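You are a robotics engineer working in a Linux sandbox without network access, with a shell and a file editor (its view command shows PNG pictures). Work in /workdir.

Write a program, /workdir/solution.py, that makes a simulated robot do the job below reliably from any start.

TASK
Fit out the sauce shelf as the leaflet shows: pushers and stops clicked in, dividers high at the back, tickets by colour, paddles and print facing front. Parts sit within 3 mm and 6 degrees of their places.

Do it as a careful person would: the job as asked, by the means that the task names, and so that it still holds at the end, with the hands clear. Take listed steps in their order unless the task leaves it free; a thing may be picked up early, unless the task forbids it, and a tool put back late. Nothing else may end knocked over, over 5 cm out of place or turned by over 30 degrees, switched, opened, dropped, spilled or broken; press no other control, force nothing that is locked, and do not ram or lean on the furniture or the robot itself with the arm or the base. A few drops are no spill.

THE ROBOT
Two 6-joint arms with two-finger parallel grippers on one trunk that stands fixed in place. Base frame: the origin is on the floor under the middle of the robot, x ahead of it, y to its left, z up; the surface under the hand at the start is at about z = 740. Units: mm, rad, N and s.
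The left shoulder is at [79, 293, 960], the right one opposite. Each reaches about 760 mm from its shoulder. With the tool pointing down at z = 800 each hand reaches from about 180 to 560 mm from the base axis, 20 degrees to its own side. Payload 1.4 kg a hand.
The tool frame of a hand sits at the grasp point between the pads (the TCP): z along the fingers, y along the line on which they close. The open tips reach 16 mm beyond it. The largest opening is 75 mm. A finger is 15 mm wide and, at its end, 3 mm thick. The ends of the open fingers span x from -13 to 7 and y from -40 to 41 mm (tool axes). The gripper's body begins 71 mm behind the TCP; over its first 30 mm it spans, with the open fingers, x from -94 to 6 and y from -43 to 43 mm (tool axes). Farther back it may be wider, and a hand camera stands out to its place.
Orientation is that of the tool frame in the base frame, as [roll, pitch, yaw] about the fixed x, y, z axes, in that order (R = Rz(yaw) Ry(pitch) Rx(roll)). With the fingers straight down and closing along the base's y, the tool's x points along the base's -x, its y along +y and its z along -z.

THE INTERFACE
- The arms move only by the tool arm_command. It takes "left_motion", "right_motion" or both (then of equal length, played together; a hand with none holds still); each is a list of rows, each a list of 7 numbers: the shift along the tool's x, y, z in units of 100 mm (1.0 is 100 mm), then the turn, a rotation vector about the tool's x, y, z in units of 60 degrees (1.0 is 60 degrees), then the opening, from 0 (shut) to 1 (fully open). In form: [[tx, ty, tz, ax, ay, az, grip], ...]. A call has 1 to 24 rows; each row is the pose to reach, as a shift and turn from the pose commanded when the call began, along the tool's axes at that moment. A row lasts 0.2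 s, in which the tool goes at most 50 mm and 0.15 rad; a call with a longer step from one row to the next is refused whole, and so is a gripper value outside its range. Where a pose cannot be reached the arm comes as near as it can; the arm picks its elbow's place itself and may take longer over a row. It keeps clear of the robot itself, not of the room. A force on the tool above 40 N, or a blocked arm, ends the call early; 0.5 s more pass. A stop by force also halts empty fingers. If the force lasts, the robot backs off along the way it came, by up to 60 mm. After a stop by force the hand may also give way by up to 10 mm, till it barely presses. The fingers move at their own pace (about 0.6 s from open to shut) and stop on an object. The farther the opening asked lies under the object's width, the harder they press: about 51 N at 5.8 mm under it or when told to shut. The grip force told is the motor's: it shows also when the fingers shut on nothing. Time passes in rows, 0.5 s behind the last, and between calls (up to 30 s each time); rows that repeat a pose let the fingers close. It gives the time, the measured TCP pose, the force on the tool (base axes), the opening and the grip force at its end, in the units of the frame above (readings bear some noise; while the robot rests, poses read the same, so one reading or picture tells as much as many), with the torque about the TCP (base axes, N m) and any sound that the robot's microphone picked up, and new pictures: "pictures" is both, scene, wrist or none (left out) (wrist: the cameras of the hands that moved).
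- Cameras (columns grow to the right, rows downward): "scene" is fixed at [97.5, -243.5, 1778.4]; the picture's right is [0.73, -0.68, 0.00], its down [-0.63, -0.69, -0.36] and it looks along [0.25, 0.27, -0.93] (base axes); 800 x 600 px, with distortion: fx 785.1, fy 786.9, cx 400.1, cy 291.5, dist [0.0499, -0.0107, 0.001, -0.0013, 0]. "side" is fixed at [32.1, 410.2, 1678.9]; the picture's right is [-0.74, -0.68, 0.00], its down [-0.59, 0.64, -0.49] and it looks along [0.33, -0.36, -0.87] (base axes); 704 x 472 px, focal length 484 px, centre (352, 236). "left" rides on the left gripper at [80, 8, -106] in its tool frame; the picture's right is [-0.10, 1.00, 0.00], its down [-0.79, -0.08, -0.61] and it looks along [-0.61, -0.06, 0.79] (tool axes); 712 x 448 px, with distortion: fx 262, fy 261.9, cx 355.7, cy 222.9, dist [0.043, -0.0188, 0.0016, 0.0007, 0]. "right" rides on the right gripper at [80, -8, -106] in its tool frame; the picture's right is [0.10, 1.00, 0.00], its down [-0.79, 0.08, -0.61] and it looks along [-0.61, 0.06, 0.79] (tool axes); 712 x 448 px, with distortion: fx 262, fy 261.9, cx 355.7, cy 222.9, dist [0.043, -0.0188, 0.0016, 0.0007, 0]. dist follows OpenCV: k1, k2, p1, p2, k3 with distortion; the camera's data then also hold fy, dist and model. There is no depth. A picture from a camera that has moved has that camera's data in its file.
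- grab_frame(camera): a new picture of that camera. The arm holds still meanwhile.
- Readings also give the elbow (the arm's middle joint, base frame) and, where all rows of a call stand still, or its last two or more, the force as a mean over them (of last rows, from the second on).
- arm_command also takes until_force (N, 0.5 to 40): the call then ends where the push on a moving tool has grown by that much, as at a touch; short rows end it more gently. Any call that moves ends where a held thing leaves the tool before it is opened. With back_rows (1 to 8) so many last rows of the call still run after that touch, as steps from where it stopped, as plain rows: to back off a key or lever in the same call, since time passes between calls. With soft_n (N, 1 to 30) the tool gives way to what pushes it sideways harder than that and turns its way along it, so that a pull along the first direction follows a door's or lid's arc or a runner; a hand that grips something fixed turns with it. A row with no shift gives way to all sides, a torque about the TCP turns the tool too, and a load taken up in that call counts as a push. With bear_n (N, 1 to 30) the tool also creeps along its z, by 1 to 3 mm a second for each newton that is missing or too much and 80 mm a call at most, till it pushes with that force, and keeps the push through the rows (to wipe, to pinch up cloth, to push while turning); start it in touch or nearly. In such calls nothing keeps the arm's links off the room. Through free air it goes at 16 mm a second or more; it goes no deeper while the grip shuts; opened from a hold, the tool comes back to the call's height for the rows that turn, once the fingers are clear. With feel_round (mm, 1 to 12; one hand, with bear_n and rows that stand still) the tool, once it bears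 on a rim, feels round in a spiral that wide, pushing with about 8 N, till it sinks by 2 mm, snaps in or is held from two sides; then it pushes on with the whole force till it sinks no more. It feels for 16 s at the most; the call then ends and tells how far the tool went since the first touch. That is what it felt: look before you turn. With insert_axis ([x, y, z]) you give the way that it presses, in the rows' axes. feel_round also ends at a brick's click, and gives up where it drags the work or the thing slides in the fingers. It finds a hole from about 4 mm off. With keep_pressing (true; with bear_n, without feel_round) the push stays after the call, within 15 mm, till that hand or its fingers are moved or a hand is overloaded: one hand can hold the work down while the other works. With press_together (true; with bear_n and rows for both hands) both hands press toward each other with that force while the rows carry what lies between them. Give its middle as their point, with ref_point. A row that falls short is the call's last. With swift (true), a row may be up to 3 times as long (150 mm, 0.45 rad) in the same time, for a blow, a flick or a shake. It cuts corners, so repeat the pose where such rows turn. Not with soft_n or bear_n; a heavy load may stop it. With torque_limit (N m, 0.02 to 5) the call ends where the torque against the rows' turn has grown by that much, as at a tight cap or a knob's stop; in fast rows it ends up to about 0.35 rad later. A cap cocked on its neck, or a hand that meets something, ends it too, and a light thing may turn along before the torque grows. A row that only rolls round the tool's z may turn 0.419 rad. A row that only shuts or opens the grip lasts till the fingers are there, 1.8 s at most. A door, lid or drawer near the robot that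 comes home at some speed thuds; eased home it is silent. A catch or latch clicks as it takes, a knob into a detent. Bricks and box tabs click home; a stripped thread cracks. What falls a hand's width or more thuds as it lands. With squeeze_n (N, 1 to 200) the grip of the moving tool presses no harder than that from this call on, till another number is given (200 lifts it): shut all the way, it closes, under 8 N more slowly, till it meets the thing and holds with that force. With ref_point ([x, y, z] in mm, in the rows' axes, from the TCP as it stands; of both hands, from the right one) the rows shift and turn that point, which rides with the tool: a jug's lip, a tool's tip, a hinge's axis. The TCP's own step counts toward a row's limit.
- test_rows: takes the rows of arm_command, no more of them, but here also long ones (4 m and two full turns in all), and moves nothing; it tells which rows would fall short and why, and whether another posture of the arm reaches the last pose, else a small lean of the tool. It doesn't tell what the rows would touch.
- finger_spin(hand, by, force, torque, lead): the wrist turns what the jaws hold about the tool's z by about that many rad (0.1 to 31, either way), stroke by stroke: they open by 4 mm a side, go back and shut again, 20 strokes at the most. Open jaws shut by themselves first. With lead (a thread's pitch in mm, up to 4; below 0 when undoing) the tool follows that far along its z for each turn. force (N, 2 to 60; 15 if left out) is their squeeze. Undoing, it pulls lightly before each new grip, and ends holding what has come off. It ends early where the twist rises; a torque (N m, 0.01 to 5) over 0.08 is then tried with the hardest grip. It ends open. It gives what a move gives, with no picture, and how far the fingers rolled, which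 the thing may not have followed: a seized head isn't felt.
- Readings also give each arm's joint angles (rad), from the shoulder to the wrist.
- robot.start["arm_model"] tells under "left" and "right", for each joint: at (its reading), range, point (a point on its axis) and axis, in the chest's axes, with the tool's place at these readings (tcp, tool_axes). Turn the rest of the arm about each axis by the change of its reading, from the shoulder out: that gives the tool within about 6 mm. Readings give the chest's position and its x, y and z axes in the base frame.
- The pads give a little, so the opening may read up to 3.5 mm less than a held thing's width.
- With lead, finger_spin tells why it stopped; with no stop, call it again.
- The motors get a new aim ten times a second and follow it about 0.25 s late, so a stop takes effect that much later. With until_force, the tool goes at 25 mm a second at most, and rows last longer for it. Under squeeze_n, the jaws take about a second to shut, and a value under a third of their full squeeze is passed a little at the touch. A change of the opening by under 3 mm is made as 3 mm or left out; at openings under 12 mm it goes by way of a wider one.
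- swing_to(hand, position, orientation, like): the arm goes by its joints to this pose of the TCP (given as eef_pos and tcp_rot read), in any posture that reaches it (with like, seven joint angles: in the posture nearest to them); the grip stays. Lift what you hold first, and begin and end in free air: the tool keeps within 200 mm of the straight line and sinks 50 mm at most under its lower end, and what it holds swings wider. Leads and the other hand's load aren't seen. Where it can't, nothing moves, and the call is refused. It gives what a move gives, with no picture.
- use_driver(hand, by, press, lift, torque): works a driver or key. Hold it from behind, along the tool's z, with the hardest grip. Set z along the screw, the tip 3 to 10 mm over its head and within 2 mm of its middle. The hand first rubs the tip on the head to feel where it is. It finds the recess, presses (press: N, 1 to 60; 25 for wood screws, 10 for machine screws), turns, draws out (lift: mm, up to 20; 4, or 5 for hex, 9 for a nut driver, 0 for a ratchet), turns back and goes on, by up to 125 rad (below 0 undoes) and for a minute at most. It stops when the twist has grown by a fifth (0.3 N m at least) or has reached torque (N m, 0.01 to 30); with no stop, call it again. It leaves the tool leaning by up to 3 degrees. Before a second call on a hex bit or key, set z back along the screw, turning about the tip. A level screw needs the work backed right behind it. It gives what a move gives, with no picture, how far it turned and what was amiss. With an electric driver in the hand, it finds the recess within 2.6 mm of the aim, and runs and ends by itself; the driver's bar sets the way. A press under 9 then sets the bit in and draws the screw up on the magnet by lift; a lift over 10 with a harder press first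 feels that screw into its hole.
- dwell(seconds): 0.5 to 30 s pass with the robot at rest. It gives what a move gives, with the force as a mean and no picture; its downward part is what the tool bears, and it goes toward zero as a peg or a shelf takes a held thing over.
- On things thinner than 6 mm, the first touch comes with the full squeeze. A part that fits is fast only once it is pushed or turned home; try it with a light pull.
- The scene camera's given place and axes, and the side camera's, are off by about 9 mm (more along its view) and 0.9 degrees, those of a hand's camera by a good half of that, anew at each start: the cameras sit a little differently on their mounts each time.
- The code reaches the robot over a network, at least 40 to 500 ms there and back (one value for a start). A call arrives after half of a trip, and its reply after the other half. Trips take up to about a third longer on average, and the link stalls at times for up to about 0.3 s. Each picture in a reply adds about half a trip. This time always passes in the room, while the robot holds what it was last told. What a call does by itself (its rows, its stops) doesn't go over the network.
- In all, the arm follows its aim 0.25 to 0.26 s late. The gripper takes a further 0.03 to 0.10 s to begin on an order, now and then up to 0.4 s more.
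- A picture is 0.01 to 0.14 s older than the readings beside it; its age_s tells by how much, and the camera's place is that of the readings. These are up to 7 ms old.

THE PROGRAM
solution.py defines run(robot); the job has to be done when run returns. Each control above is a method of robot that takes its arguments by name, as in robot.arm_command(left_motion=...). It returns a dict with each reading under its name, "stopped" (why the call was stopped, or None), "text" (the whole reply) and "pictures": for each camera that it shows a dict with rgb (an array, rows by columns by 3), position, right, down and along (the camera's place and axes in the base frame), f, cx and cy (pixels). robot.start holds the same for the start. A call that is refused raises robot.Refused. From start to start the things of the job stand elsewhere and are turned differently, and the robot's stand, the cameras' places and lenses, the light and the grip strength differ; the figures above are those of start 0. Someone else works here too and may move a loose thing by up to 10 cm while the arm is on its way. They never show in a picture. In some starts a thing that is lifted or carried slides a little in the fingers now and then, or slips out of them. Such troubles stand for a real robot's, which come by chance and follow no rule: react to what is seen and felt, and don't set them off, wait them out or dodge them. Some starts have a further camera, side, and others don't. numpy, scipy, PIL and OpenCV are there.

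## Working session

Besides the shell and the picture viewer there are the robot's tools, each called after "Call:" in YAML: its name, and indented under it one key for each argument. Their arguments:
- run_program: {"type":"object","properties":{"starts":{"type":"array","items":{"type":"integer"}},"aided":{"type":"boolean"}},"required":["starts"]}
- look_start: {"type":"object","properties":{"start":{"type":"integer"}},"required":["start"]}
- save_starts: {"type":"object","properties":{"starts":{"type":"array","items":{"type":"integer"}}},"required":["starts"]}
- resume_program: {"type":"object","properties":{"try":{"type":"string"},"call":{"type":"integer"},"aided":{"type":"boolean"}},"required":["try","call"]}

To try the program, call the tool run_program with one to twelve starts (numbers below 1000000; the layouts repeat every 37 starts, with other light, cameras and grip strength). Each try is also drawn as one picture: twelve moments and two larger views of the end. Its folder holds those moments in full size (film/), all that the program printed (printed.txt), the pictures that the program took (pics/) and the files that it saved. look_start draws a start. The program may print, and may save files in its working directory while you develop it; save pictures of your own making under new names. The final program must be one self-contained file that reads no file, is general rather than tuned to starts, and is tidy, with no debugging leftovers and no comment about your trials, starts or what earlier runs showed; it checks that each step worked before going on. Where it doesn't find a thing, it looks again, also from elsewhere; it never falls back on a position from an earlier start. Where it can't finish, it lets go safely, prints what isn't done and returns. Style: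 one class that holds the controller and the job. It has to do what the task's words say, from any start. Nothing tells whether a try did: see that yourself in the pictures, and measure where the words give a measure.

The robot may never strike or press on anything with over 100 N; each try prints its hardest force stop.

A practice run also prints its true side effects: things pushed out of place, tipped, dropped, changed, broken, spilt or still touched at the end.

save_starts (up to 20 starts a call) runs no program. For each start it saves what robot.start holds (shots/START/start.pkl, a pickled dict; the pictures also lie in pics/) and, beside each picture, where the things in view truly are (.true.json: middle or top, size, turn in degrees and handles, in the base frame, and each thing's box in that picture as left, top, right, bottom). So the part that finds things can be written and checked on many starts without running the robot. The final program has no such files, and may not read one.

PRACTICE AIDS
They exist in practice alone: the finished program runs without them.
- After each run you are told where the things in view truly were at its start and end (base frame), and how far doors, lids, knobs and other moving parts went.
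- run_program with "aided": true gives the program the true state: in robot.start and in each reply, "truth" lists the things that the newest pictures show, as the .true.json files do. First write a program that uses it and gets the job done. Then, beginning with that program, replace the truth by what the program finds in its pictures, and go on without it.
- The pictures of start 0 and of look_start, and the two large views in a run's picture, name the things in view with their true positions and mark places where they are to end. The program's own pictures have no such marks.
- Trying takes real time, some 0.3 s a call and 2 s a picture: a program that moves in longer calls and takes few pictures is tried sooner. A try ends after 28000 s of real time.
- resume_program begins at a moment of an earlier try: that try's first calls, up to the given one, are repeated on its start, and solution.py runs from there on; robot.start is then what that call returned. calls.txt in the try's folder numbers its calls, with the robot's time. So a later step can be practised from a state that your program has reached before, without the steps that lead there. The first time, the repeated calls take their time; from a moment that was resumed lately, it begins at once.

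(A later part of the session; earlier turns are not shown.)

Call:
run_program:
  starts: [508,509,510,511,512,513,514,515,516,517,532,533]

```text
start 508: the program ran to its end; ended at 907 s after 664 calls; force stops 0; side effects: none; picture: runs/054_start508/film.png
truly, at the start (base frame, mm): lane divider middle [450.0, 231.0, 775.0], turned -90.0 degrees; lane divider middle [450.0, 273.0, 775.0], turned -90.0 degrees; lane divider middle [450.0, 315.0, 775.0], turned -90.0 degrees; lane divider middle [450.0, 357.0, 775.0], turned -90.0 degrees; marinara ticket middle [515.0, -333.0, 758.0], turned -90.0 degrees; pesto ticket middle [575.0, -333.0, 758.0], turned -90.0 degrees; alfredo ticket middle [455.0, -333.0, 758.0], turned -90.0 degrees; header sign middle [450.0, 403.0, 800.0], turned 0.0 degrees; pusher middle [310.0, -206.0, 759.0], turned -168.0 degrees; front stop middle [455.0, -237.0, 766.0], turned -90.0 degrees; pusher middle [300.0, -289.0, 769.0], turned -109.0 degrees; front stop middle [515.0, -237.0, 766.0], turned -90.0 degrees; pusher middle [357.0, -382.0, 769.0], turned -87.0 degrees; front stop middle [575.0, -237.0, 766.0], turned -90.0 degrees; sauce shelf middle [460.0, 10.0, 752.0], turned -90.0 degrees; punch carrier middle [495.0, -735.0, 751.0], turned -90.0 degrees
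truly, at the end (base frame, mm): lane divider middle [460.0, -122.0, 785.0], turned -90.0 degrees; lane divider middle [459.0, -35.0, 785.0], turned -90.0 degrees; lane divider middle [459.0, 53.0, 785.0], turned -90.0 degrees; lane divider middle [459.0, 142.0, 785.0], turned -90.0 degrees; marinara ticket middle [353.0, 98.0, 768.0], turned -90.0 degrees; pesto ticket middle [353.0, 9.0, 768.0], turned -90.0 degrees; alfredo ticket middle [353.0, -79.0, 768.0], turned -90.0 degrees; header sign middle [560.0, 10.0, 810.0], turned -90.0 degrees; pusher middle [505.0, -78.0, 783.0], turned -90.0 degrees; front stop middle [380.0, 98.0, 776.0], turned -90.0 degrees; pusher middle [505.0, 98.0, 783.0], turned -90.0 degrees; front stop middle [380.0, 10.0, 776.0], turned -90.0 degrees; pusher middle [505.0, 10.0, 783.0], turned -91.0 degrees; front stop middle [380.0, -78.0, 776.0], turned -90.0 degrees; sealed dip cup middle [335.0, 548.0, 760.0], turned -90.0 degrees; brown pizza box left front ear middle [304.0, 698.0, 741.0], turned to 0.0 degrees (shut 90.0, open 0.0)
truly, parts that move: brown pizza box left front ear turns from 90 (shut) to 0 (open) degrees: 0 at the start, 0 to 0 on the way, 0 at the end
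Mishap: the right arm stopped short (out of reach)
calls 664 robot t 906.8 real 992 in calls 934

start 509: the program ran to its end; ended at 1104 s after 720 calls; force stops 0; side effects: none; picture: runs/054_start509/film.png
truly, at the start (base frame, mm): lane divider middle [450.0, 181.0, 775.0], turned -90.0 degrees; lane divider middle [450.0, 223.0, 775.0], turned -90.0 degrees; lane divider middle [450.0, 265.0, 775.0], turned -90.0 degrees; lane divider middle [450.0, 307.0, 775.0], turned -90.0 degrees; marinara ticket middle [515.0, -383.0, 758.0], turned -90.0 degrees; pesto ticket middle [575.0, -383.0, 758.0], turned -90.0 degrees; alfredo ticket middle [455.0, -383.0, 758.0], turned -90.0 degrees; header sign middle [450.0, 353.0, 800.0], turned 0.0 degrees; pusher middle [361.0, -236.0, 759.0], turned 17.0 degrees; front stop middle [455.0, -287.0, 766.0], turned -90.0 degrees; pusher middle [306.0, -343.0, 759.0], turned -67.0 degrees; front stop middle [515.0, -287.0, 766.0], turned -90.0 degrees; pusher middle [317.0, -431.0, 769.0], turned -100.0 degrees; front stop middle [575.0, -287.0, 766.0], turned -90.0 degrees; sealed dip cup middle [335.0, 498.0, 760.0], turned -90.0 degrees; frozen spinach stromboli middle [475.0, 498.0, 756.0], turned -93.0 degrees
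truly, at the end (base frame, mm): lane divider middle [459.0, -173.0, 785.0], turned -90.0 degrees; lane divider middle [459.0, -84.0, 785.0], turned -90.0 degrees; lane divider middle [459.0, 4.0, 785.0], turned -90.0 degrees; lane divider middle [459.0, 91.0, 785.0], turned -90.0 degrees; marinara ticket middle [353.0, 48.0, 768.0], turned -90.0 degrees; pesto ticket middle [353.0, -40.0, 768.0], turned -90.0 degrees; alfredo ticket middle [353.0, -128.0, 768.0], turned -90.0 degrees; header sign middle [560.0, -40.0, 810.0], turned -90.0 degrees; pusher middle [505.0, -40.0, 783.0], turned -90.0 degrees; front stop middle [380.0, 48.0, 776.0], turned -90.0 degrees; pusher middle [504.0, -128.0, 783.0], turned -90.0 degrees; front stop middle [380.0, -40.0, 776.0], turned -90.0 degrees; pusher middle [505.0, 48.0, 783.0], turned -90.0 degrees; front stop middle [380.0, -128.0, 776.0], turned -90.0 degrees; sealed dip cup middle [335.0, 498.0, 760.0], turned -90.0 degrees; brown pizza box left front ear middle [304.0, 648.0, 741.0], turned to 0.0 degrees (shut 90.0, open 0.0)
truly, parts that move: brown pizza box left front ear turns from 90 (shut) to 0 (open) degrees: 0 at the start, 0 to 0 on the way, 0 at the end
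calls 720 robot t 1103.7 real 1153 in calls 1083

start 510: the program ran to its end; ended at 1137 s after 803 calls; force stops 0; side effects: none; picture: runs/054_start510/film.png
truly, at the start (base frame, mm): lane divider middle [550.0, 231.0, 775.0], turned -90.0 degrees; lane divider middle [550.0, 273.0, 775.0], turned -90.0 degrees; lane divider middle [550.0, 315.0, 775.0], turned -90.0 degrees; lane divider middle [550.0, 357.0, 775.0], turned -90.0 degrees; marinara ticket middle [615.0, -333.0, 758.0], turned -90.0 degrees; pesto ticket middle [675.0, -333.0, 758.0], turned -90.0 degrees; alfredo ticket middle [555.0, -333.0, 758.0], turned -90.0 degrees; header sign middle [550.0, 403.0, 800.0], turned 0.0 degrees; pusher middle [418.0, -218.0, 759.0], turned 24.0 degrees; front stop middle [555.0, -237.0, 766.0], turned -90.0 degrees; pusher middle [427.0, -302.0, 759.0], turned -11.0 degrees; front stop middle [615.0, -237.0, 766.0], turned -90.0 degrees; pusher middle [457.0, -379.0, 759.0], turned -105.0 degrees; front stop middle [675.0, -237.0, 766.0], turned -90.0 degrees; sealed dip cup middle [435.0, 548.0, 760.0], turned -90.0 degrees; brown pizza box left front ear middle [404.0, 698.0, 741.0], turned to 0.0 degrees (shut 90.0, open 0.0)
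truly, at the end (base frame, mm): lane divider middle [552.0, -124.0, 785.0], turned -90.0 degrees; lane divider middle [552.0, -36.0, 785.0], turned -90.0 degrees; lane divider middle [551.0, 51.0, 785.0], turned -90.0 degrees; lane divider middle [551.0, 139.0, 785.0], turned -89.0 degrees; marinara ticket middle [445.0, 94.0, 768.0], turned -90.0 degrees; pesto ticket middle [447.0, 7.0, 768.0], turned -90.0 degrees; alfredo ticket middle [446.0, -81.0, 768.0], turned -90.0 degrees; header sign middle [652.0, 8.0, 810.0], turned -90.0 degrees; pusher middle [598.0, -80.0, 783.0], turned -90.0 degrees; front stop middle [472.0, 95.0, 776.0], turned -90.0 degrees; pusher middle [597.0, 96.0, 783.0], turned -89.0 degrees; front stop middle [473.0, 7.0, 776.0], turned -90.0 degrees; pusher middle [597.0, 8.0, 783.0], turned -89.0 degrees; front stop middle [473.0, -81.0, 776.0], turned -90.0 degrees; sealed dip cup middle [435.0, 548.0, 760.0], turned -90.0 degrees; brown pizza box inner wall middle [530.0, 645.0, 741.0], turned to 0.0 degrees (shut 90.0, open 0.0)
truly, parts that move: brown pizza box left front ear turns from 90 (shut) to 0 (open) degrees: 0 at the start, 0 to 0 on the way, 0 at the end; brown pizza box inner wall turns from 90 (shut) to 0 (open) degrees: 0 at the start, 0 to 0 on the way, 0 at the end
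Mishap: the pusher isn't where it was
calls 803 robot t 1137.0 real 1149 in calls 1077

start 511: the program ran to its end; ended at 872 s after 679 calls; force stops 0; side effects: none; picture: runs/054_start511/film.png
truly, at the start (base frame, mm): lane divider middle [450.0, 281.0, 775.0], turned -90.0 degrees; lane divider middle [450.0, 323.0, 775.0], turned -90.0 degrees; lane divider middle [450.0, 365.0, 775.0], turned -90.0 degrees; lane divider middle [450.0, 407.0, 775.0], turned -90.0 degrees; marinara ticket middle [515.0, -283.0, 758.0], turned -90.0 degrees; pesto ticket middle [575.0, -283.0, 758.0], turned -90.0 degrees; alfredo ticket middle [455.0, -283.0, 758.0], turned -90.0 degrees; header sign middle [450.0, 453.0, 800.0], turned 0.0 degrees; pusher middle [364.0, -152.0, 769.0], turned -98.0 degrees; front stop middle [455.0, -187.0, 766.0], turned -90.0 degrees; pusher middle [298.0, -259.0, 769.0], turned -80.0 degrees; front stop middle [515.0, -187.0, 766.0], turned -90.0 degrees; pusher middle [375.0, -297.0, 759.0], turned -106.0 degrees; front stop middle [575.0, -187.0, 766.0], turned -90.0 degrees; sauce shelf middle [460.0, 60.0, 752.0], turned -90.0 degrees; punch carrier middle [495.0, -685.0, 751.0], turned -90.0 degrees
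truly, at the end (base frame, mm): lane divider middle [459.0, -72.0, 785.0], turned -90.0 degrees; lane divider middle [460.0, 16.0, 785.0], turned -89.0 degrees; lane divider middle [458.0, 104.0, 785.0], turned -90.0 degrees; lane divider middle [458.0, 192.0, 785.0], turned -90.0 degrees; marinara ticket middle [352.0, 147.0, 768.0], turned -90.0 degrees; pesto ticket middle [352.0, 59.0, 768.0], turned -90.0 degrees; alfredo ticket middle [353.0, -28.0, 768.0], turned -90.0 degrees; header sign middle [560.0, 61.0, 810.0], turned -90.0 degrees; pusher middle [504.0, 148.0, 783.0], turned -90.0 degrees; front stop middle [379.0, 148.0, 776.0], turned -90.0 degrees; pusher middle [504.0, 60.0, 783.0], turned -90.0 degrees; front stop middle [380.0, 60.0, 776.0], turned -90.0 degrees; pusher middle [505.0, -28.0, 783.0], turned -90.0 degrees; front stop middle [380.0, -28.0, 776.0], turned -90.0 degrees; sealed dip cup middle [335.0, 598.0, 760.0], turned -90.0 degrees; frozen spinach stromboli middle [475.0, 598.0, 756.0], turned -93.0 degrees
calls 679 robot t 871.6 real 949 in calls 884

start 512: the program ran to its end; ended at 895 s after 652 calls; force stops 0; side effects: none; picture: runs/054_start512/film.png
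truly, at the start (base frame, mm): lane divider middle [500.0, 181.0, 775.0], turned -90.0 degrees; lane divider middle [500.0, 223.0, 775.0], turned -90.0 degrees; lane divider middle [500.0, 265.0, 775.0], turned -90.0 degrees; lane divider middle [500.0, 307.0, 775.0], turned -90.0 degrees; marinara ticket middle [565.0, -383.0, 758.0], turned -90.0 degrees; pesto ticket middle [625.0, -383.0, 758.0], turned -90.0 degrees; alfredo ticket middle [505.0, -383.0, 758.0], turned -90.0 degrees; header sign middle [500.0, 353.0, 800.0], turned 0.0 degrees; pusher middle [387.0, -245.0, 769.0], turned -87.0 degrees; front stop middle [505.0, -287.0, 766.0], turned -90.0 degrees; pusher middle [357.0, -331.0, 759.0], turned 166.0 degrees; front stop middle [565.0, -287.0, 766.0], turned -90.0 degrees; pusher middle [343.0, -425.0, 769.0], turned -79.0 degrees; front stop middle [625.0, -287.0, 766.0], turned -90.0 degrees; sealed dip cup middle [385.0, 498.0, 760.0], turned -90.0 degrees; frozen spinach stromboli middle [525.0, 498.0, 756.0], turned -93.0 degrees
truly, at the end (base frame, mm): lane divider middle [501.0, -170.0, 785.0], turned -90.0 degrees; lane divider middle [502.0, -82.0, 785.0], turned -90.0 degrees; lane divider middle [503.0, 5.0, 785.0], turned -90.0 degrees; lane divider middle [503.0, 93.0, 785.0], turned -90.0 degrees; marinara ticket middle [397.0, 50.0, 768.0], turned -90.0 degrees; pesto ticket middle [396.0, -38.0, 768.0], turned -90.0 degrees; alfredo ticket middle [396.0, -125.0, 768.0], turned -90.0 degrees; header sign middle [603.0, -39.0, 810.0], turned -90.0 degrees; pusher middle [549.0, 49.0, 783.0], turned -91.0 degrees; front stop middle [424.0, 50.0, 776.0], turned -91.0 degrees; pusher middle [548.0, -127.0, 783.0], turned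 -90.0 degrees; front stop middle [424.0, -38.0, 776.0], turned -91.0 degrees; pusher middle [548.0, -39.0, 783.0], turned -90.0 degrees; front stop middle [423.0, -126.0, 776.0], turned -90.0 degrees; sealed dip cup middle [385.0, 498.0, 760.0], turned -90.0 degrees; brown pizza box left front ear middle [354.0, 648.0, 741.0], turned to 0.0 degrees (shut 90.0, open 0.0)
truly, parts that move: brown pizza box left front ear turns from 90 (shut) to 0 (open) degrees: 0 at the start, 0 to 0 on the way, 0 at the end
calls 652 robot t 895.4 real 977 in calls 914

start 513: the program ran to its end; ended at 1009 s after 624 calls; force stops 0; side effects: none; picture: runs/054_start513/film.png
truly, at the start (base frame, mm): lane divider middle [500.0, 231.0, 775.0], turned -90.0 degrees; lane divider middle [500.0, 273.0, 775.0], turned -90.0 degrees; lane divider middle [500.0, 315.0, 775.0], turned -90.0 degrees; lane divider middle [500.0, 357.0, 775.0], turned -90.0 degrees; marinara ticket middle [565.0, -333.0, 758.0], turned -90.0 degrees; pesto ticket middle [625.0, -333.0, 758.0], turned -90.0 degrees; alfredo ticket middle [505.0, -333.0, 758.0], turned -90.0 degrees; header sign middle [500.0, 403.0, 800.0], turned 0.0 degrees; pusher middle [394.0, -218.0, 769.0], turned -97.0 degrees; front stop middle [505.0, -237.0, 766.0], turned -90.0 degrees; pusher middle [412.0, -298.0, 769.0], turned -82.0 degrees; front stop middle [565.0, -237.0, 766.0], turned -90.0 degrees; pusher middle [337.0, -325.0, 769.0], turned -96.0 degrees; front stop middle [625.0, -237.0, 766.0], turned -90.0 degrees; sealed dip cup middle [385.0, 548.0, 760.0], turned -90.0 degrees; frozen spinach stromboli middle [525.0, 548.0, 756.0], turned -93.0 degrees
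truly, at the end (base frame, mm): lane divider middle [506.0, -122.0, 785.0], turned -89.0 degrees; lane divider middle [505.0, -34.0, 785.0], turned -89.0 degrees; lane divider middle [504.0, 54.0, 785.0], turned -89.0 degrees; lane divider middle [504.0, 141.0, 785.0], turned -89.0 degrees; marinara ticket middle [398.0, 96.0, 768.0], turned -89.0 degrees; pesto ticket middle [399.0, 9.0, 768.0], turned -89.0 degrees; alfredo ticket middle [400.0, -80.0, 768.0], turned -89.0 degrees; header sign middle [606.0, 11.0, 810.0], turned -89.0 degrees; pusher middle [550.0, 98.0, 783.0], turned -89.0 degrees; front stop middle [425.0, 97.0, 776.0], turned -90.0 degrees; pusher middle [551.0, 10.0, 783.0], turned -90.0 degrees; front stop middle [426.0, 9.0, 776.0], turned -89.0 degrees; pusher middle [552.0, -78.0, 783.0], turned -90.0 degrees; front stop middle [427.0, -79.0, 776.0], turned -89.0 degrees; sealed dip cup middle [385.0, 548.0, 760.0], turned -90.0 degrees; brown pizza box left front ear middle [354.0, 698.0, 741.0], turned to 0.0 degrees (shut 90.0, open 0.0)
truly, parts that move: brown pizza box left front ear turns from 90 (shut) to 0 (open) degrees: 0 at the start, 0 to 0 on the way, 0 at the end
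calls 624 robot t 1009.3 real 1018 in calls 950

start 514: the program ran to its end; ended at 1033 s after 738 calls; force stops 0; side effects: none; picture: runs/054_start514/film.png
truly, at the start (base frame, mm): lane divider middle [500.0, 181.0, 775.0], turned -90.0 degrees; lane divider middle [500.0, 223.0, 775.0], turned -90.0 degrees; lane divider middle [500.0, 265.0, 775.0], turned -90.0 degrees; lane divider middle [500.0, 307.0, 775.0], turned -90.0 degrees; marinara ticket middle [565.0, -383.0, 758.0], turned -90.0 degrees; pesto ticket middle [625.0, -383.0, 758.0], turned -90.0 degrees; alfredo ticket middle [505.0, -383.0, 758.0], turned -90.0 degrees; header sign middle [500.0, 353.0, 800.0], turned 0.0 degrees; pusher middle [384.0, -263.0, 759.0], turned -112.0 degrees; front stop middle [505.0, -287.0, 766.0], turned -90.0 degrees; pusher middle [361.0, -338.0, 769.0], turned -91.0 degrees; front stop middle [565.0, -287.0, 766.0], turned -90.0 degrees; pusher middle [398.0, -423.0, 759.0], turned 119.0 degrees; front stop middle [625.0, -287.0, 766.0], turned -90.0 degrees; sealed dip cup middle [385.0, 498.0, 760.0], turned -90.0 degrees; frozen spinach stromboli middle [525.0, 498.0, 756.0], turned -93.0 degrees
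truly, at the end (base frame, mm): lane divider middle [502.0, -171.0, 785.0], turned -90.0 degrees; lane divider middle [502.0, -84.0, 785.0], turned -90.0 degrees; lane divider middle [502.0, 4.0, 785.0], turned -90.0 degrees; lane divider middle [502.0, 91.0, 785.0], turned -90.0 degrees; marinara ticket middle [396.0, 48.0, 768.0], turned -90.0 degrees; pesto ticket middle [396.0, -40.0, 768.0], turned -90.0 degrees; alfredo ticket middle [396.0, -128.0, 768.0], turned -90.0 degrees; header sign middle [603.0, -40.0, 810.0], turned -90.0 degrees; pusher middle [548.0, -40.0, 783.0], turned -90.0 degrees; front stop middle [423.0, 48.0, 776.0], turned -90.0 degrees; pusher middle [548.0, 48.0, 783.0], turned -90.0 degrees; front stop middle [424.0, -40.0, 776.0], turned -90.0 degrees; pusher middle [548.0, -128.0, 783.0], turned -90.0 degrees; front stop middle [424.0, -128.0, 776.0], turned -90.0 degrees; sealed dip cup middle [385.0, 498.0, 760.0], turned -90.0 degrees; brown pizza box left front ear middle [354.0, 648.0, 741.0], turned to 0.0 degrees (shut 90.0, open 0.0)
truly, parts that move: brown pizza box left front ear turns from 90 (shut) to 0 (open) degrees: 0 at the start, 0 to 0 on the way, 0 at the end
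calls 738 robot t 1032.6 real 1098 in calls 1029

start 515: the program ran to its end; ended at 1109 s after 764 calls; force stops 0; side effects: none; picture: runs/054_start515/film.png
truly, at the start (base frame, mm): lane divider middle [450.0, 131.0, 775.0], turned -90.0 degrees; lane divider middle [450.0, 173.0, 775.0], turned -90.0 degrees; lane divider middle [450.0, 215.0, 775.0], turned -90.0 degrees; lane divider middle [450.0, 257.0, 775.0], turned -90.0 degrees; marinara ticket middle [515.0, -433.0, 758.0], turned -90.0 degrees; pesto ticket middle [575.0, -433.0, 758.0], turned -90.0 degrees; alfredo ticket middle [455.0, -433.0, 758.0], turned -90.0 degrees; header sign middle [450.0, 303.0, 800.0], turned 0.0 degrees; pusher middle [364.0, -306.0, 759.0], turned -144.0 degrees; front stop middle [455.0, -337.0, 766.0], turned -90.0 degrees; pusher middle [341.0, -400.0, 769.0], turned -91.0 degrees; front stop middle [515.0, -337.0, 766.0], turned -90.0 degrees; pusher middle [321.0, -484.0, 759.0], turned 44.0 degrees; front stop middle [575.0, -337.0, 766.0], turned -90.0 degrees; sealed dip cup middle [335.0, 448.0, 760.0], turned -90.0 degrees; frozen spinach stromboli middle [475.0, 448.0, 756.0], turned -93.0 degrees
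truly, at the end (base frame, mm): lane divider middle [459.0, -222.0, 785.0], turned -90.0 degrees; lane divider middle [460.0, -134.0, 785.0], turned -90.0 degrees; lane divider middle [459.0, -46.0, 785.0], turned -90.0 degrees; lane divider middle [459.0, 43.0, 785.0], turned -90.0 degrees; marinara ticket middle [353.0, -2.0, 768.0], turned -90.0 degrees; pesto ticket middle [353.0, -90.0, 768.0], turned -90.0 degrees; alfredo ticket middle [353.0, -178.0, 768.0], turned -90.0 degrees; header sign middle [560.0, -90.0, 810.0], turned -90.0 degrees; pusher middle [505.0, -90.0, 783.0], turned -90.0 degrees; front stop middle [381.0, -2.0, 776.0], turned -90.0 degrees; pusher middle [505.0, -2.0, 783.0], turned -90.0 degrees; front stop middle [380.0, -90.0, 776.0], turned -90.0 degrees; pusher middle [505.0, -178.0, 783.0], turned -90.0 degrees; front stop middle [380.0, -178.0, 776.0], turned -90.0 degrees; sealed dip cup middle [335.0, 448.0, 760.0], turned -90.0 degrees; brown pizza box left front ear middle [304.0, 598.0, 741.0], turned to 0.0 degrees (shut 90.0, open 0.0)
truly, parts that move: brown pizza box left front ear turns from 90 (shut) to 0 (open) degrees: 0 at the start, 0 to 0 on the way, 0 at the end
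Mishap: the pusher isn't where it was
Mishap: the right arm stopped short (stopped in row 2 (right hand): the held thing left the tool; the commanded pose is now the measured one)
Mishap: a divider doesn't sit right
calls 764 robot t 1109.1 real 1119 in calls 1018

start 516: the program ran to its end; ended at 874 s after 648 calls; force stops 0; side effects: none; picture: runs/054_start516/film.png
truly, at the start (base frame, mm): lane divider middle [500.0, 281.0, 775.0], turned -90.0 degrees; lane divider middle [500.0, 323.0, 775.0], turned -90.0 degrees; lane divider middle [500.0, 365.0, 775.0], turned -90.0 degrees; lane divider middle [500.0, 407.0, 775.0], turned -90.0 degrees; marinara ticket middle [565.0, -283.0, 758.0], turned -90.0 degrees; pesto ticket middle [625.0, -283.0, 758.0], turned -90.0 degrees; alfredo ticket middle [505.0, -283.0, 758.0], turned -90.0 degrees; header sign middle [500.0, 453.0, 800.0], turned 0.0 degrees; pusher middle [361.0, -159.0, 769.0], turned -74.0 degrees; front stop middle [505.0, -187.0, 766.0], turned -90.0 degrees; pusher middle [429.0, -230.0, 769.0], turned -92.0 degrees; front stop middle [565.0, -187.0, 766.0], turned -90.0 degrees; pusher middle [395.0, -314.0, 769.0], turned -60.0 degrees; front stop middle [625.0, -187.0, 766.0], turned -90.0 degrees; sauce shelf middle [510.0, 60.0, 752.0], turned -90.0 degrees; punch carrier middle [545.0, -685.0, 751.0], turned -90.0 degrees
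truly, at the end (base frame, mm): lane divider middle [504.0, -70.0, 785.0], turned -89.0 degrees; lane divider middle [503.0, 18.0, 785.0], turned -89.0 degrees; lane divider middle [501.0, 106.0, 785.0], turned -89.0 degrees; lane divider middle [500.0, 193.0, 785.0], turned -89.0 degrees; marinara ticket middle [394.0, 147.0, 768.0], turned -89.0 degrees; pesto ticket middle [396.0, 59.0, 768.0], turned -89.0 degrees; alfredo ticket middle [398.0, -28.0, 768.0], turned -89.0 degrees; header sign middle [603.0, 64.0, 810.0], turned -89.0 degrees; pusher middle [546.0, 151.0, 783.0], turned -89.0 degrees; front stop middle [422.0, 148.0, 776.0], turned -89.0 degrees; pusher middle [548.0, 63.0, 783.0], turned -89.0 degrees; front stop middle [423.0, 60.0, 776.0], turned -89.0 degrees; pusher middle [550.0, -25.0, 783.0], turned -89.0 degrees; front stop middle [425.0, -28.0, 776.0], turned -89.0 degrees; sealed dip cup middle [385.0, 598.0, 760.0], turned -90.0 degrees; brown pizza box left front ear middle [354.0, 748.0, 741.0], turned to 0.0 degrees (shut 90.0, open 0.0)
truly, parts that move: brown pizza box left front ear turns from 90 (shut) to 0 (open) degrees: 0 at the start, 0 to 0 on the way, 0 at the end
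calls 648 robot t 874.2 real 937 in calls 877

start 517: the program ran to its end; ended at 1046 s after 692 calls; force stops 0; side effects: none; picture: runs/054_start517/film.png
truly, at the start (base frame, mm): lane divider middle [500.0, 181.0, 775.0], turned -90.0 degrees; lane divider middle [500.0, 223.0, 775.0], turned -90.0 degrees; lane divider middle [500.0, 265.0, 775.0], turned -90.0 degrees; lane divider middle [500.0, 307.0, 775.0], turned -90.0 degrees; marinara ticket middle [565.0, -383.0, 758.0], turned -90.0 degrees; pesto ticket middle [625.0, -383.0, 758.0], turned -90.0 degrees; alfredo ticket middle [505.0, -383.0, 758.0], turned -90.0 degrees; header sign middle [500.0, 353.0, 800.0], turned 0.0 degrees; pusher middle [413.0, -248.0, 759.0], turned 14.0 degrees; front stop middle [505.0, -287.0, 766.0], turned -90.0 degrees; pusher middle [366.0, -332.0, 769.0], turned -78.0 degrees; front stop middle [565.0, -287.0, 766.0], turned -90.0 degrees; pusher middle [377.0, -412.0, 759.0], turned -113.0 degrees; front stop middle [625.0, -287.0, 766.0], turned -90.0 degrees; sealed dip cup middle [385.0, 498.0, 760.0], turned -90.0 degrees; frozen spinach stromboli middle [525.0, 498.0, 756.0], turned -93.0 degrees
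truly, at the end (base frame, mm): lane divider middle [504.0, -170.0, 785.0], turned -90.0 degrees; lane divider middle [504.0, -82.0, 785.0], turned -90.0 degrees; lane divider middle [504.0, 6.0, 785.0], turned -90.0 degrees; lane divider middle [504.0, 93.0, 785.0], turned -90.0 degrees; marinara ticket middle [398.0, 50.0, 768.0], turned -90.0 degrees; pesto ticket middle [398.0, -38.0, 768.0], turned -90.0 degrees; alfredo ticket middle [398.0, -125.0, 768.0], turned -90.0 degrees; header sign middle [605.0, -39.0, 810.0], turned -90.0 degrees; pusher middle [550.0, -126.0, 783.0], turned -90.0 degrees; front stop middle [426.0, 50.0, 776.0], turned -90.0 degrees; pusher middle [550.0, 50.0, 783.0], turned -90.0 degrees; front stop middle [425.0, -38.0, 776.0], turned -90.0 degrees; pusher middle [550.0, -38.0, 783.0], turned -90.0 degrees; front stop middle [425.0, -126.0, 776.0], turned -90.0 degrees; sealed dip cup middle [385.0, 498.0, 760.0], turned -90.0 degrees; brown pizza box left front ear middle [354.0, 648.0, 741.0], turned to 0.0 degrees (shut 90.0, open 0.0)
truly, parts that move: brown pizza box left front ear turns from 90 (shut) to 0 (open) degrees: 0 at the start, 0 to 0 on the way, 0 at the end
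calls 692 robot t 1045.7 real 1084 in calls 1018

start 532: the program ran to its end; ended at 740 s after 538 calls; force stops 0; side effects: none; picture: runs/054_start532/film.png
truly, at the start (base frame, mm): lane divider middle [450.0, 181.0, 775.0], turned -90.0 degrees; lane divider middle [450.0, 223.0, 775.0], turned -90.0 degrees; lane divider middle [450.0, 265.0, 775.0], turned -90.0 degrees; lane divider middle [450.0, 307.0, 775.0], turned -90.0 degrees; marinara ticket middle [515.0, -383.0, 758.0], turned -90.0 degrees; pesto ticket middle [575.0, -383.0, 758.0], turned -90.0 degrees; alfredo ticket middle [455.0, -383.0, 758.0], turned -90.0 degrees; header sign middle [450.0, 353.0, 800.0], turned 0.0 degrees; pusher middle [332.0, -239.0, 769.0], turned -93.0 degrees; front stop middle [455.0, -287.0, 766.0], turned -90.0 degrees; pusher middle [376.0, -326.0, 769.0], turned -92.0 degrees; front stop middle [515.0, -287.0, 766.0], turned -90.0 degrees; pusher middle [319.0, -422.0, 769.0], turned -79.0 degrees; front stop middle [575.0, -287.0, 766.0], turned -90.0 degrees; sealed dip cup middle [335.0, 498.0, 760.0], turned -90.0 degrees; frozen spinach stromboli middle [475.0, 498.0, 756.0], turned -93.0 degrees
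truly, at the end (base frame, mm): lane divider middle [460.0, -172.0, 785.0], turned -90.0 degrees; lane divider middle [459.0, -84.0, 785.0], turned -90.0 degrees; lane divider middle [459.0, 4.0, 785.0], turned -90.0 degrees; lane divider middle [460.0, 92.0, 785.0], turned -90.0 degrees; marinara ticket middle [353.0, 47.0, 768.0], turned -90.0 degrees; pesto ticket middle [353.0, -41.0, 768.0], turned -90.0 degrees; alfredo ticket middle [354.0, -128.0, 768.0], turned -90.0 degrees; header sign middle [561.0, -40.0, 810.0], turned -90.0 degrees; pusher middle [505.0, -40.0, 783.0], turned -90.0 degrees; front stop middle [381.0, 48.0, 776.0], turned -90.0 degrees; pusher middle [505.0, 48.0, 783.0], turned -90.0 degrees; front stop middle [381.0, -40.0, 776.0], turned -90.0 degrees; pusher middle [505.0, -128.0, 783.0], turned -90.0 degrees; front stop middle [381.0, -128.0, 776.0], turned -90.0 degrees; sealed dip cup middle [335.0, 498.0, 760.0], turned -90.0 degrees; brown pizza box left front ear middle [304.0, 648.0, 741.0], turned to 0.0 degrees (shut 90.0, open 0.0)
truly, parts that move: brown pizza box left front ear turns from 90 (shut) to 0 (open) degrees: 0 at the start, 0 to 0 on the way, 0 at the end
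calls 538 robot t 739.7 real 821 in calls 766

start 533: the program ran to its end; ended at 820 s after 583 calls; force stops 0; side effects: none; picture: runs/054_start533/film.png
truly, at the start (base frame, mm): lane divider middle [450.0, 181.0, 775.0], turned -90.0 degrees; lane divider middle [450.0, 223.0, 775.0], turned -90.0 degrees; lane divider middle [450.0, 265.0, 775.0], turned -90.0 degrees; lane divider middle [450.0, 307.0, 775.0], turned -90.0 degrees; marinara ticket middle [515.0, -383.0, 758.0], turned -90.0 degrees; pesto ticket middle [575.0, -383.0, 758.0], turned -90.0 degrees; alfredo ticket middle [455.0, -383.0, 758.0], turned -90.0 degrees; header sign middle [450.0, 353.0, 800.0], turned 0.0 degrees; pusher middle [388.0, -265.0, 769.0], turned -78.0 degrees; front stop middle [455.0, -287.0, 766.0], turned -90.0 degrees; pusher middle [303.0, -348.0, 769.0], turned -75.0 degrees; front stop middle [515.0, -287.0, 766.0], turned -90.0 degrees; pusher middle [347.0, -436.0, 759.0], turned -137.0 degrees; front stop middle [575.0, -287.0, 766.0], turned -90.0 degrees; sealed dip cup middle [335.0, 498.0, 760.0], turned -90.0 degrees; frozen spinach stromboli middle [475.0, 498.0, 756.0], turned -93.0 degrees
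truly, at the end (base frame, mm): lane divider middle [459.0, -172.0, 785.0], turned -90.0 degrees; lane divider middle [460.0, -84.0, 785.0], turned -90.0 degrees; lane divider middle [459.0, 4.0, 785.0], turned -90.0 degrees; lane divider middle [460.0, 92.0, 785.0], turned -90.0 degrees; marinara ticket middle [353.0, 47.0, 768.0], turned -90.0 degrees; pesto ticket middle [353.0, -41.0, 768.0], turned -90.0 degrees; alfredo ticket middle [353.0, -128.0, 768.0], turned -90.0 degrees; header sign middle [561.0, -40.0, 810.0], turned -90.0 degrees; pusher middle [505.0, 48.0, 783.0], turned -90.0 degrees; front stop middle [380.0, 48.0, 776.0], turned -90.0 degrees; pusher middle [505.0, -40.0, 783.0], turned -90.0 degrees; front stop middle [380.0, -40.0, 776.0], turned -90.0 degrees; pusher middle [505.0, -128.0, 783.0], turned -90.0 degrees; front stop middle [380.0, -128.0, 776.0], turned -90.0 degrees; sealed dip cup middle [335.0, 498.0, 760.0], turned -90.0 degrees; brown pizza box left front ear middle [304.0, 648.0, 741.0], turned to 0.0 degrees (shut 90.0, open 0.0)
truly, parts that move: brown pizza box left front ear turns from 90 (shut) to 0 (open) degrees: 0 at the start, 0 to 0 on the way, 0 at the end
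calls 583 robot t 820.0 real 900 in calls 847
```

```bash
cd /workdir && ls runs | tail -13 && for s in 508 515 510; do echo == $s; grep -nE 'MISHAP|SLID|stopped' runs/054_start$s/log.txt | cut -c1-600; done
```

```text
053_start494
054_start508
054_start509
054_start510
054_start511
054_start512
054_start513
054_start514
054_start515
054_start516
054_start517
054_start532
054_start533
== 508
329:[329] stopped ['t: 460.5', "right hand out of reach, approached as far as the arm can: row 2 (row 2: the arm would meet the robot's body; short by 18.0 mm and 0.07 rad)", "right joints allow a turn about the tool's z of: [1.222, -2.967]"] [0.71 0.5  2.04 0.45 0.34 0.73]
330:[330] MISHAP the right arm stopped short (out of reach)
== 515
67:[50] MISHAP the pusher isn't where it was
118:[106] stopped ['t: 182.0', "right joints allow a turn about the tool's z of: [1.396, -2.618]", 'stopped in row 2 (right hand): the held thing left the tool; the commanded pose is now the measured one'] [0.65 0.95 0.78 1.12 0.25 0.58]
119:[108] MISHAP the right arm stopped short (stopped in row 2 (right hand): the held thing left the tool; the commanded pose is now the measured one)
141:[128] SLID pusher0 [ 1.75  0.47 -0.94  0.45  0.38  2.61] 
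710:[720] SLID divider2 [-1.43 -1.53 -9.32  6.48  2.71 -1.81] 
729:[724] SLID divider2 [-1.7   0.98  8.   -6.87 -4.11  0.1 ] 
749:[724] MISHAP a divider doesn't sit right
== 510
127:[97] MISHAP the pusher isn't where it was
641:[643] SLID ticket1 [ 3.87  0.25  3.37 -0.3   7.   -0.28] 
843:[802] SLID pusher1 [ 0.62 -0.2  -0.26  0.05 -3.01 -0.46] 
```

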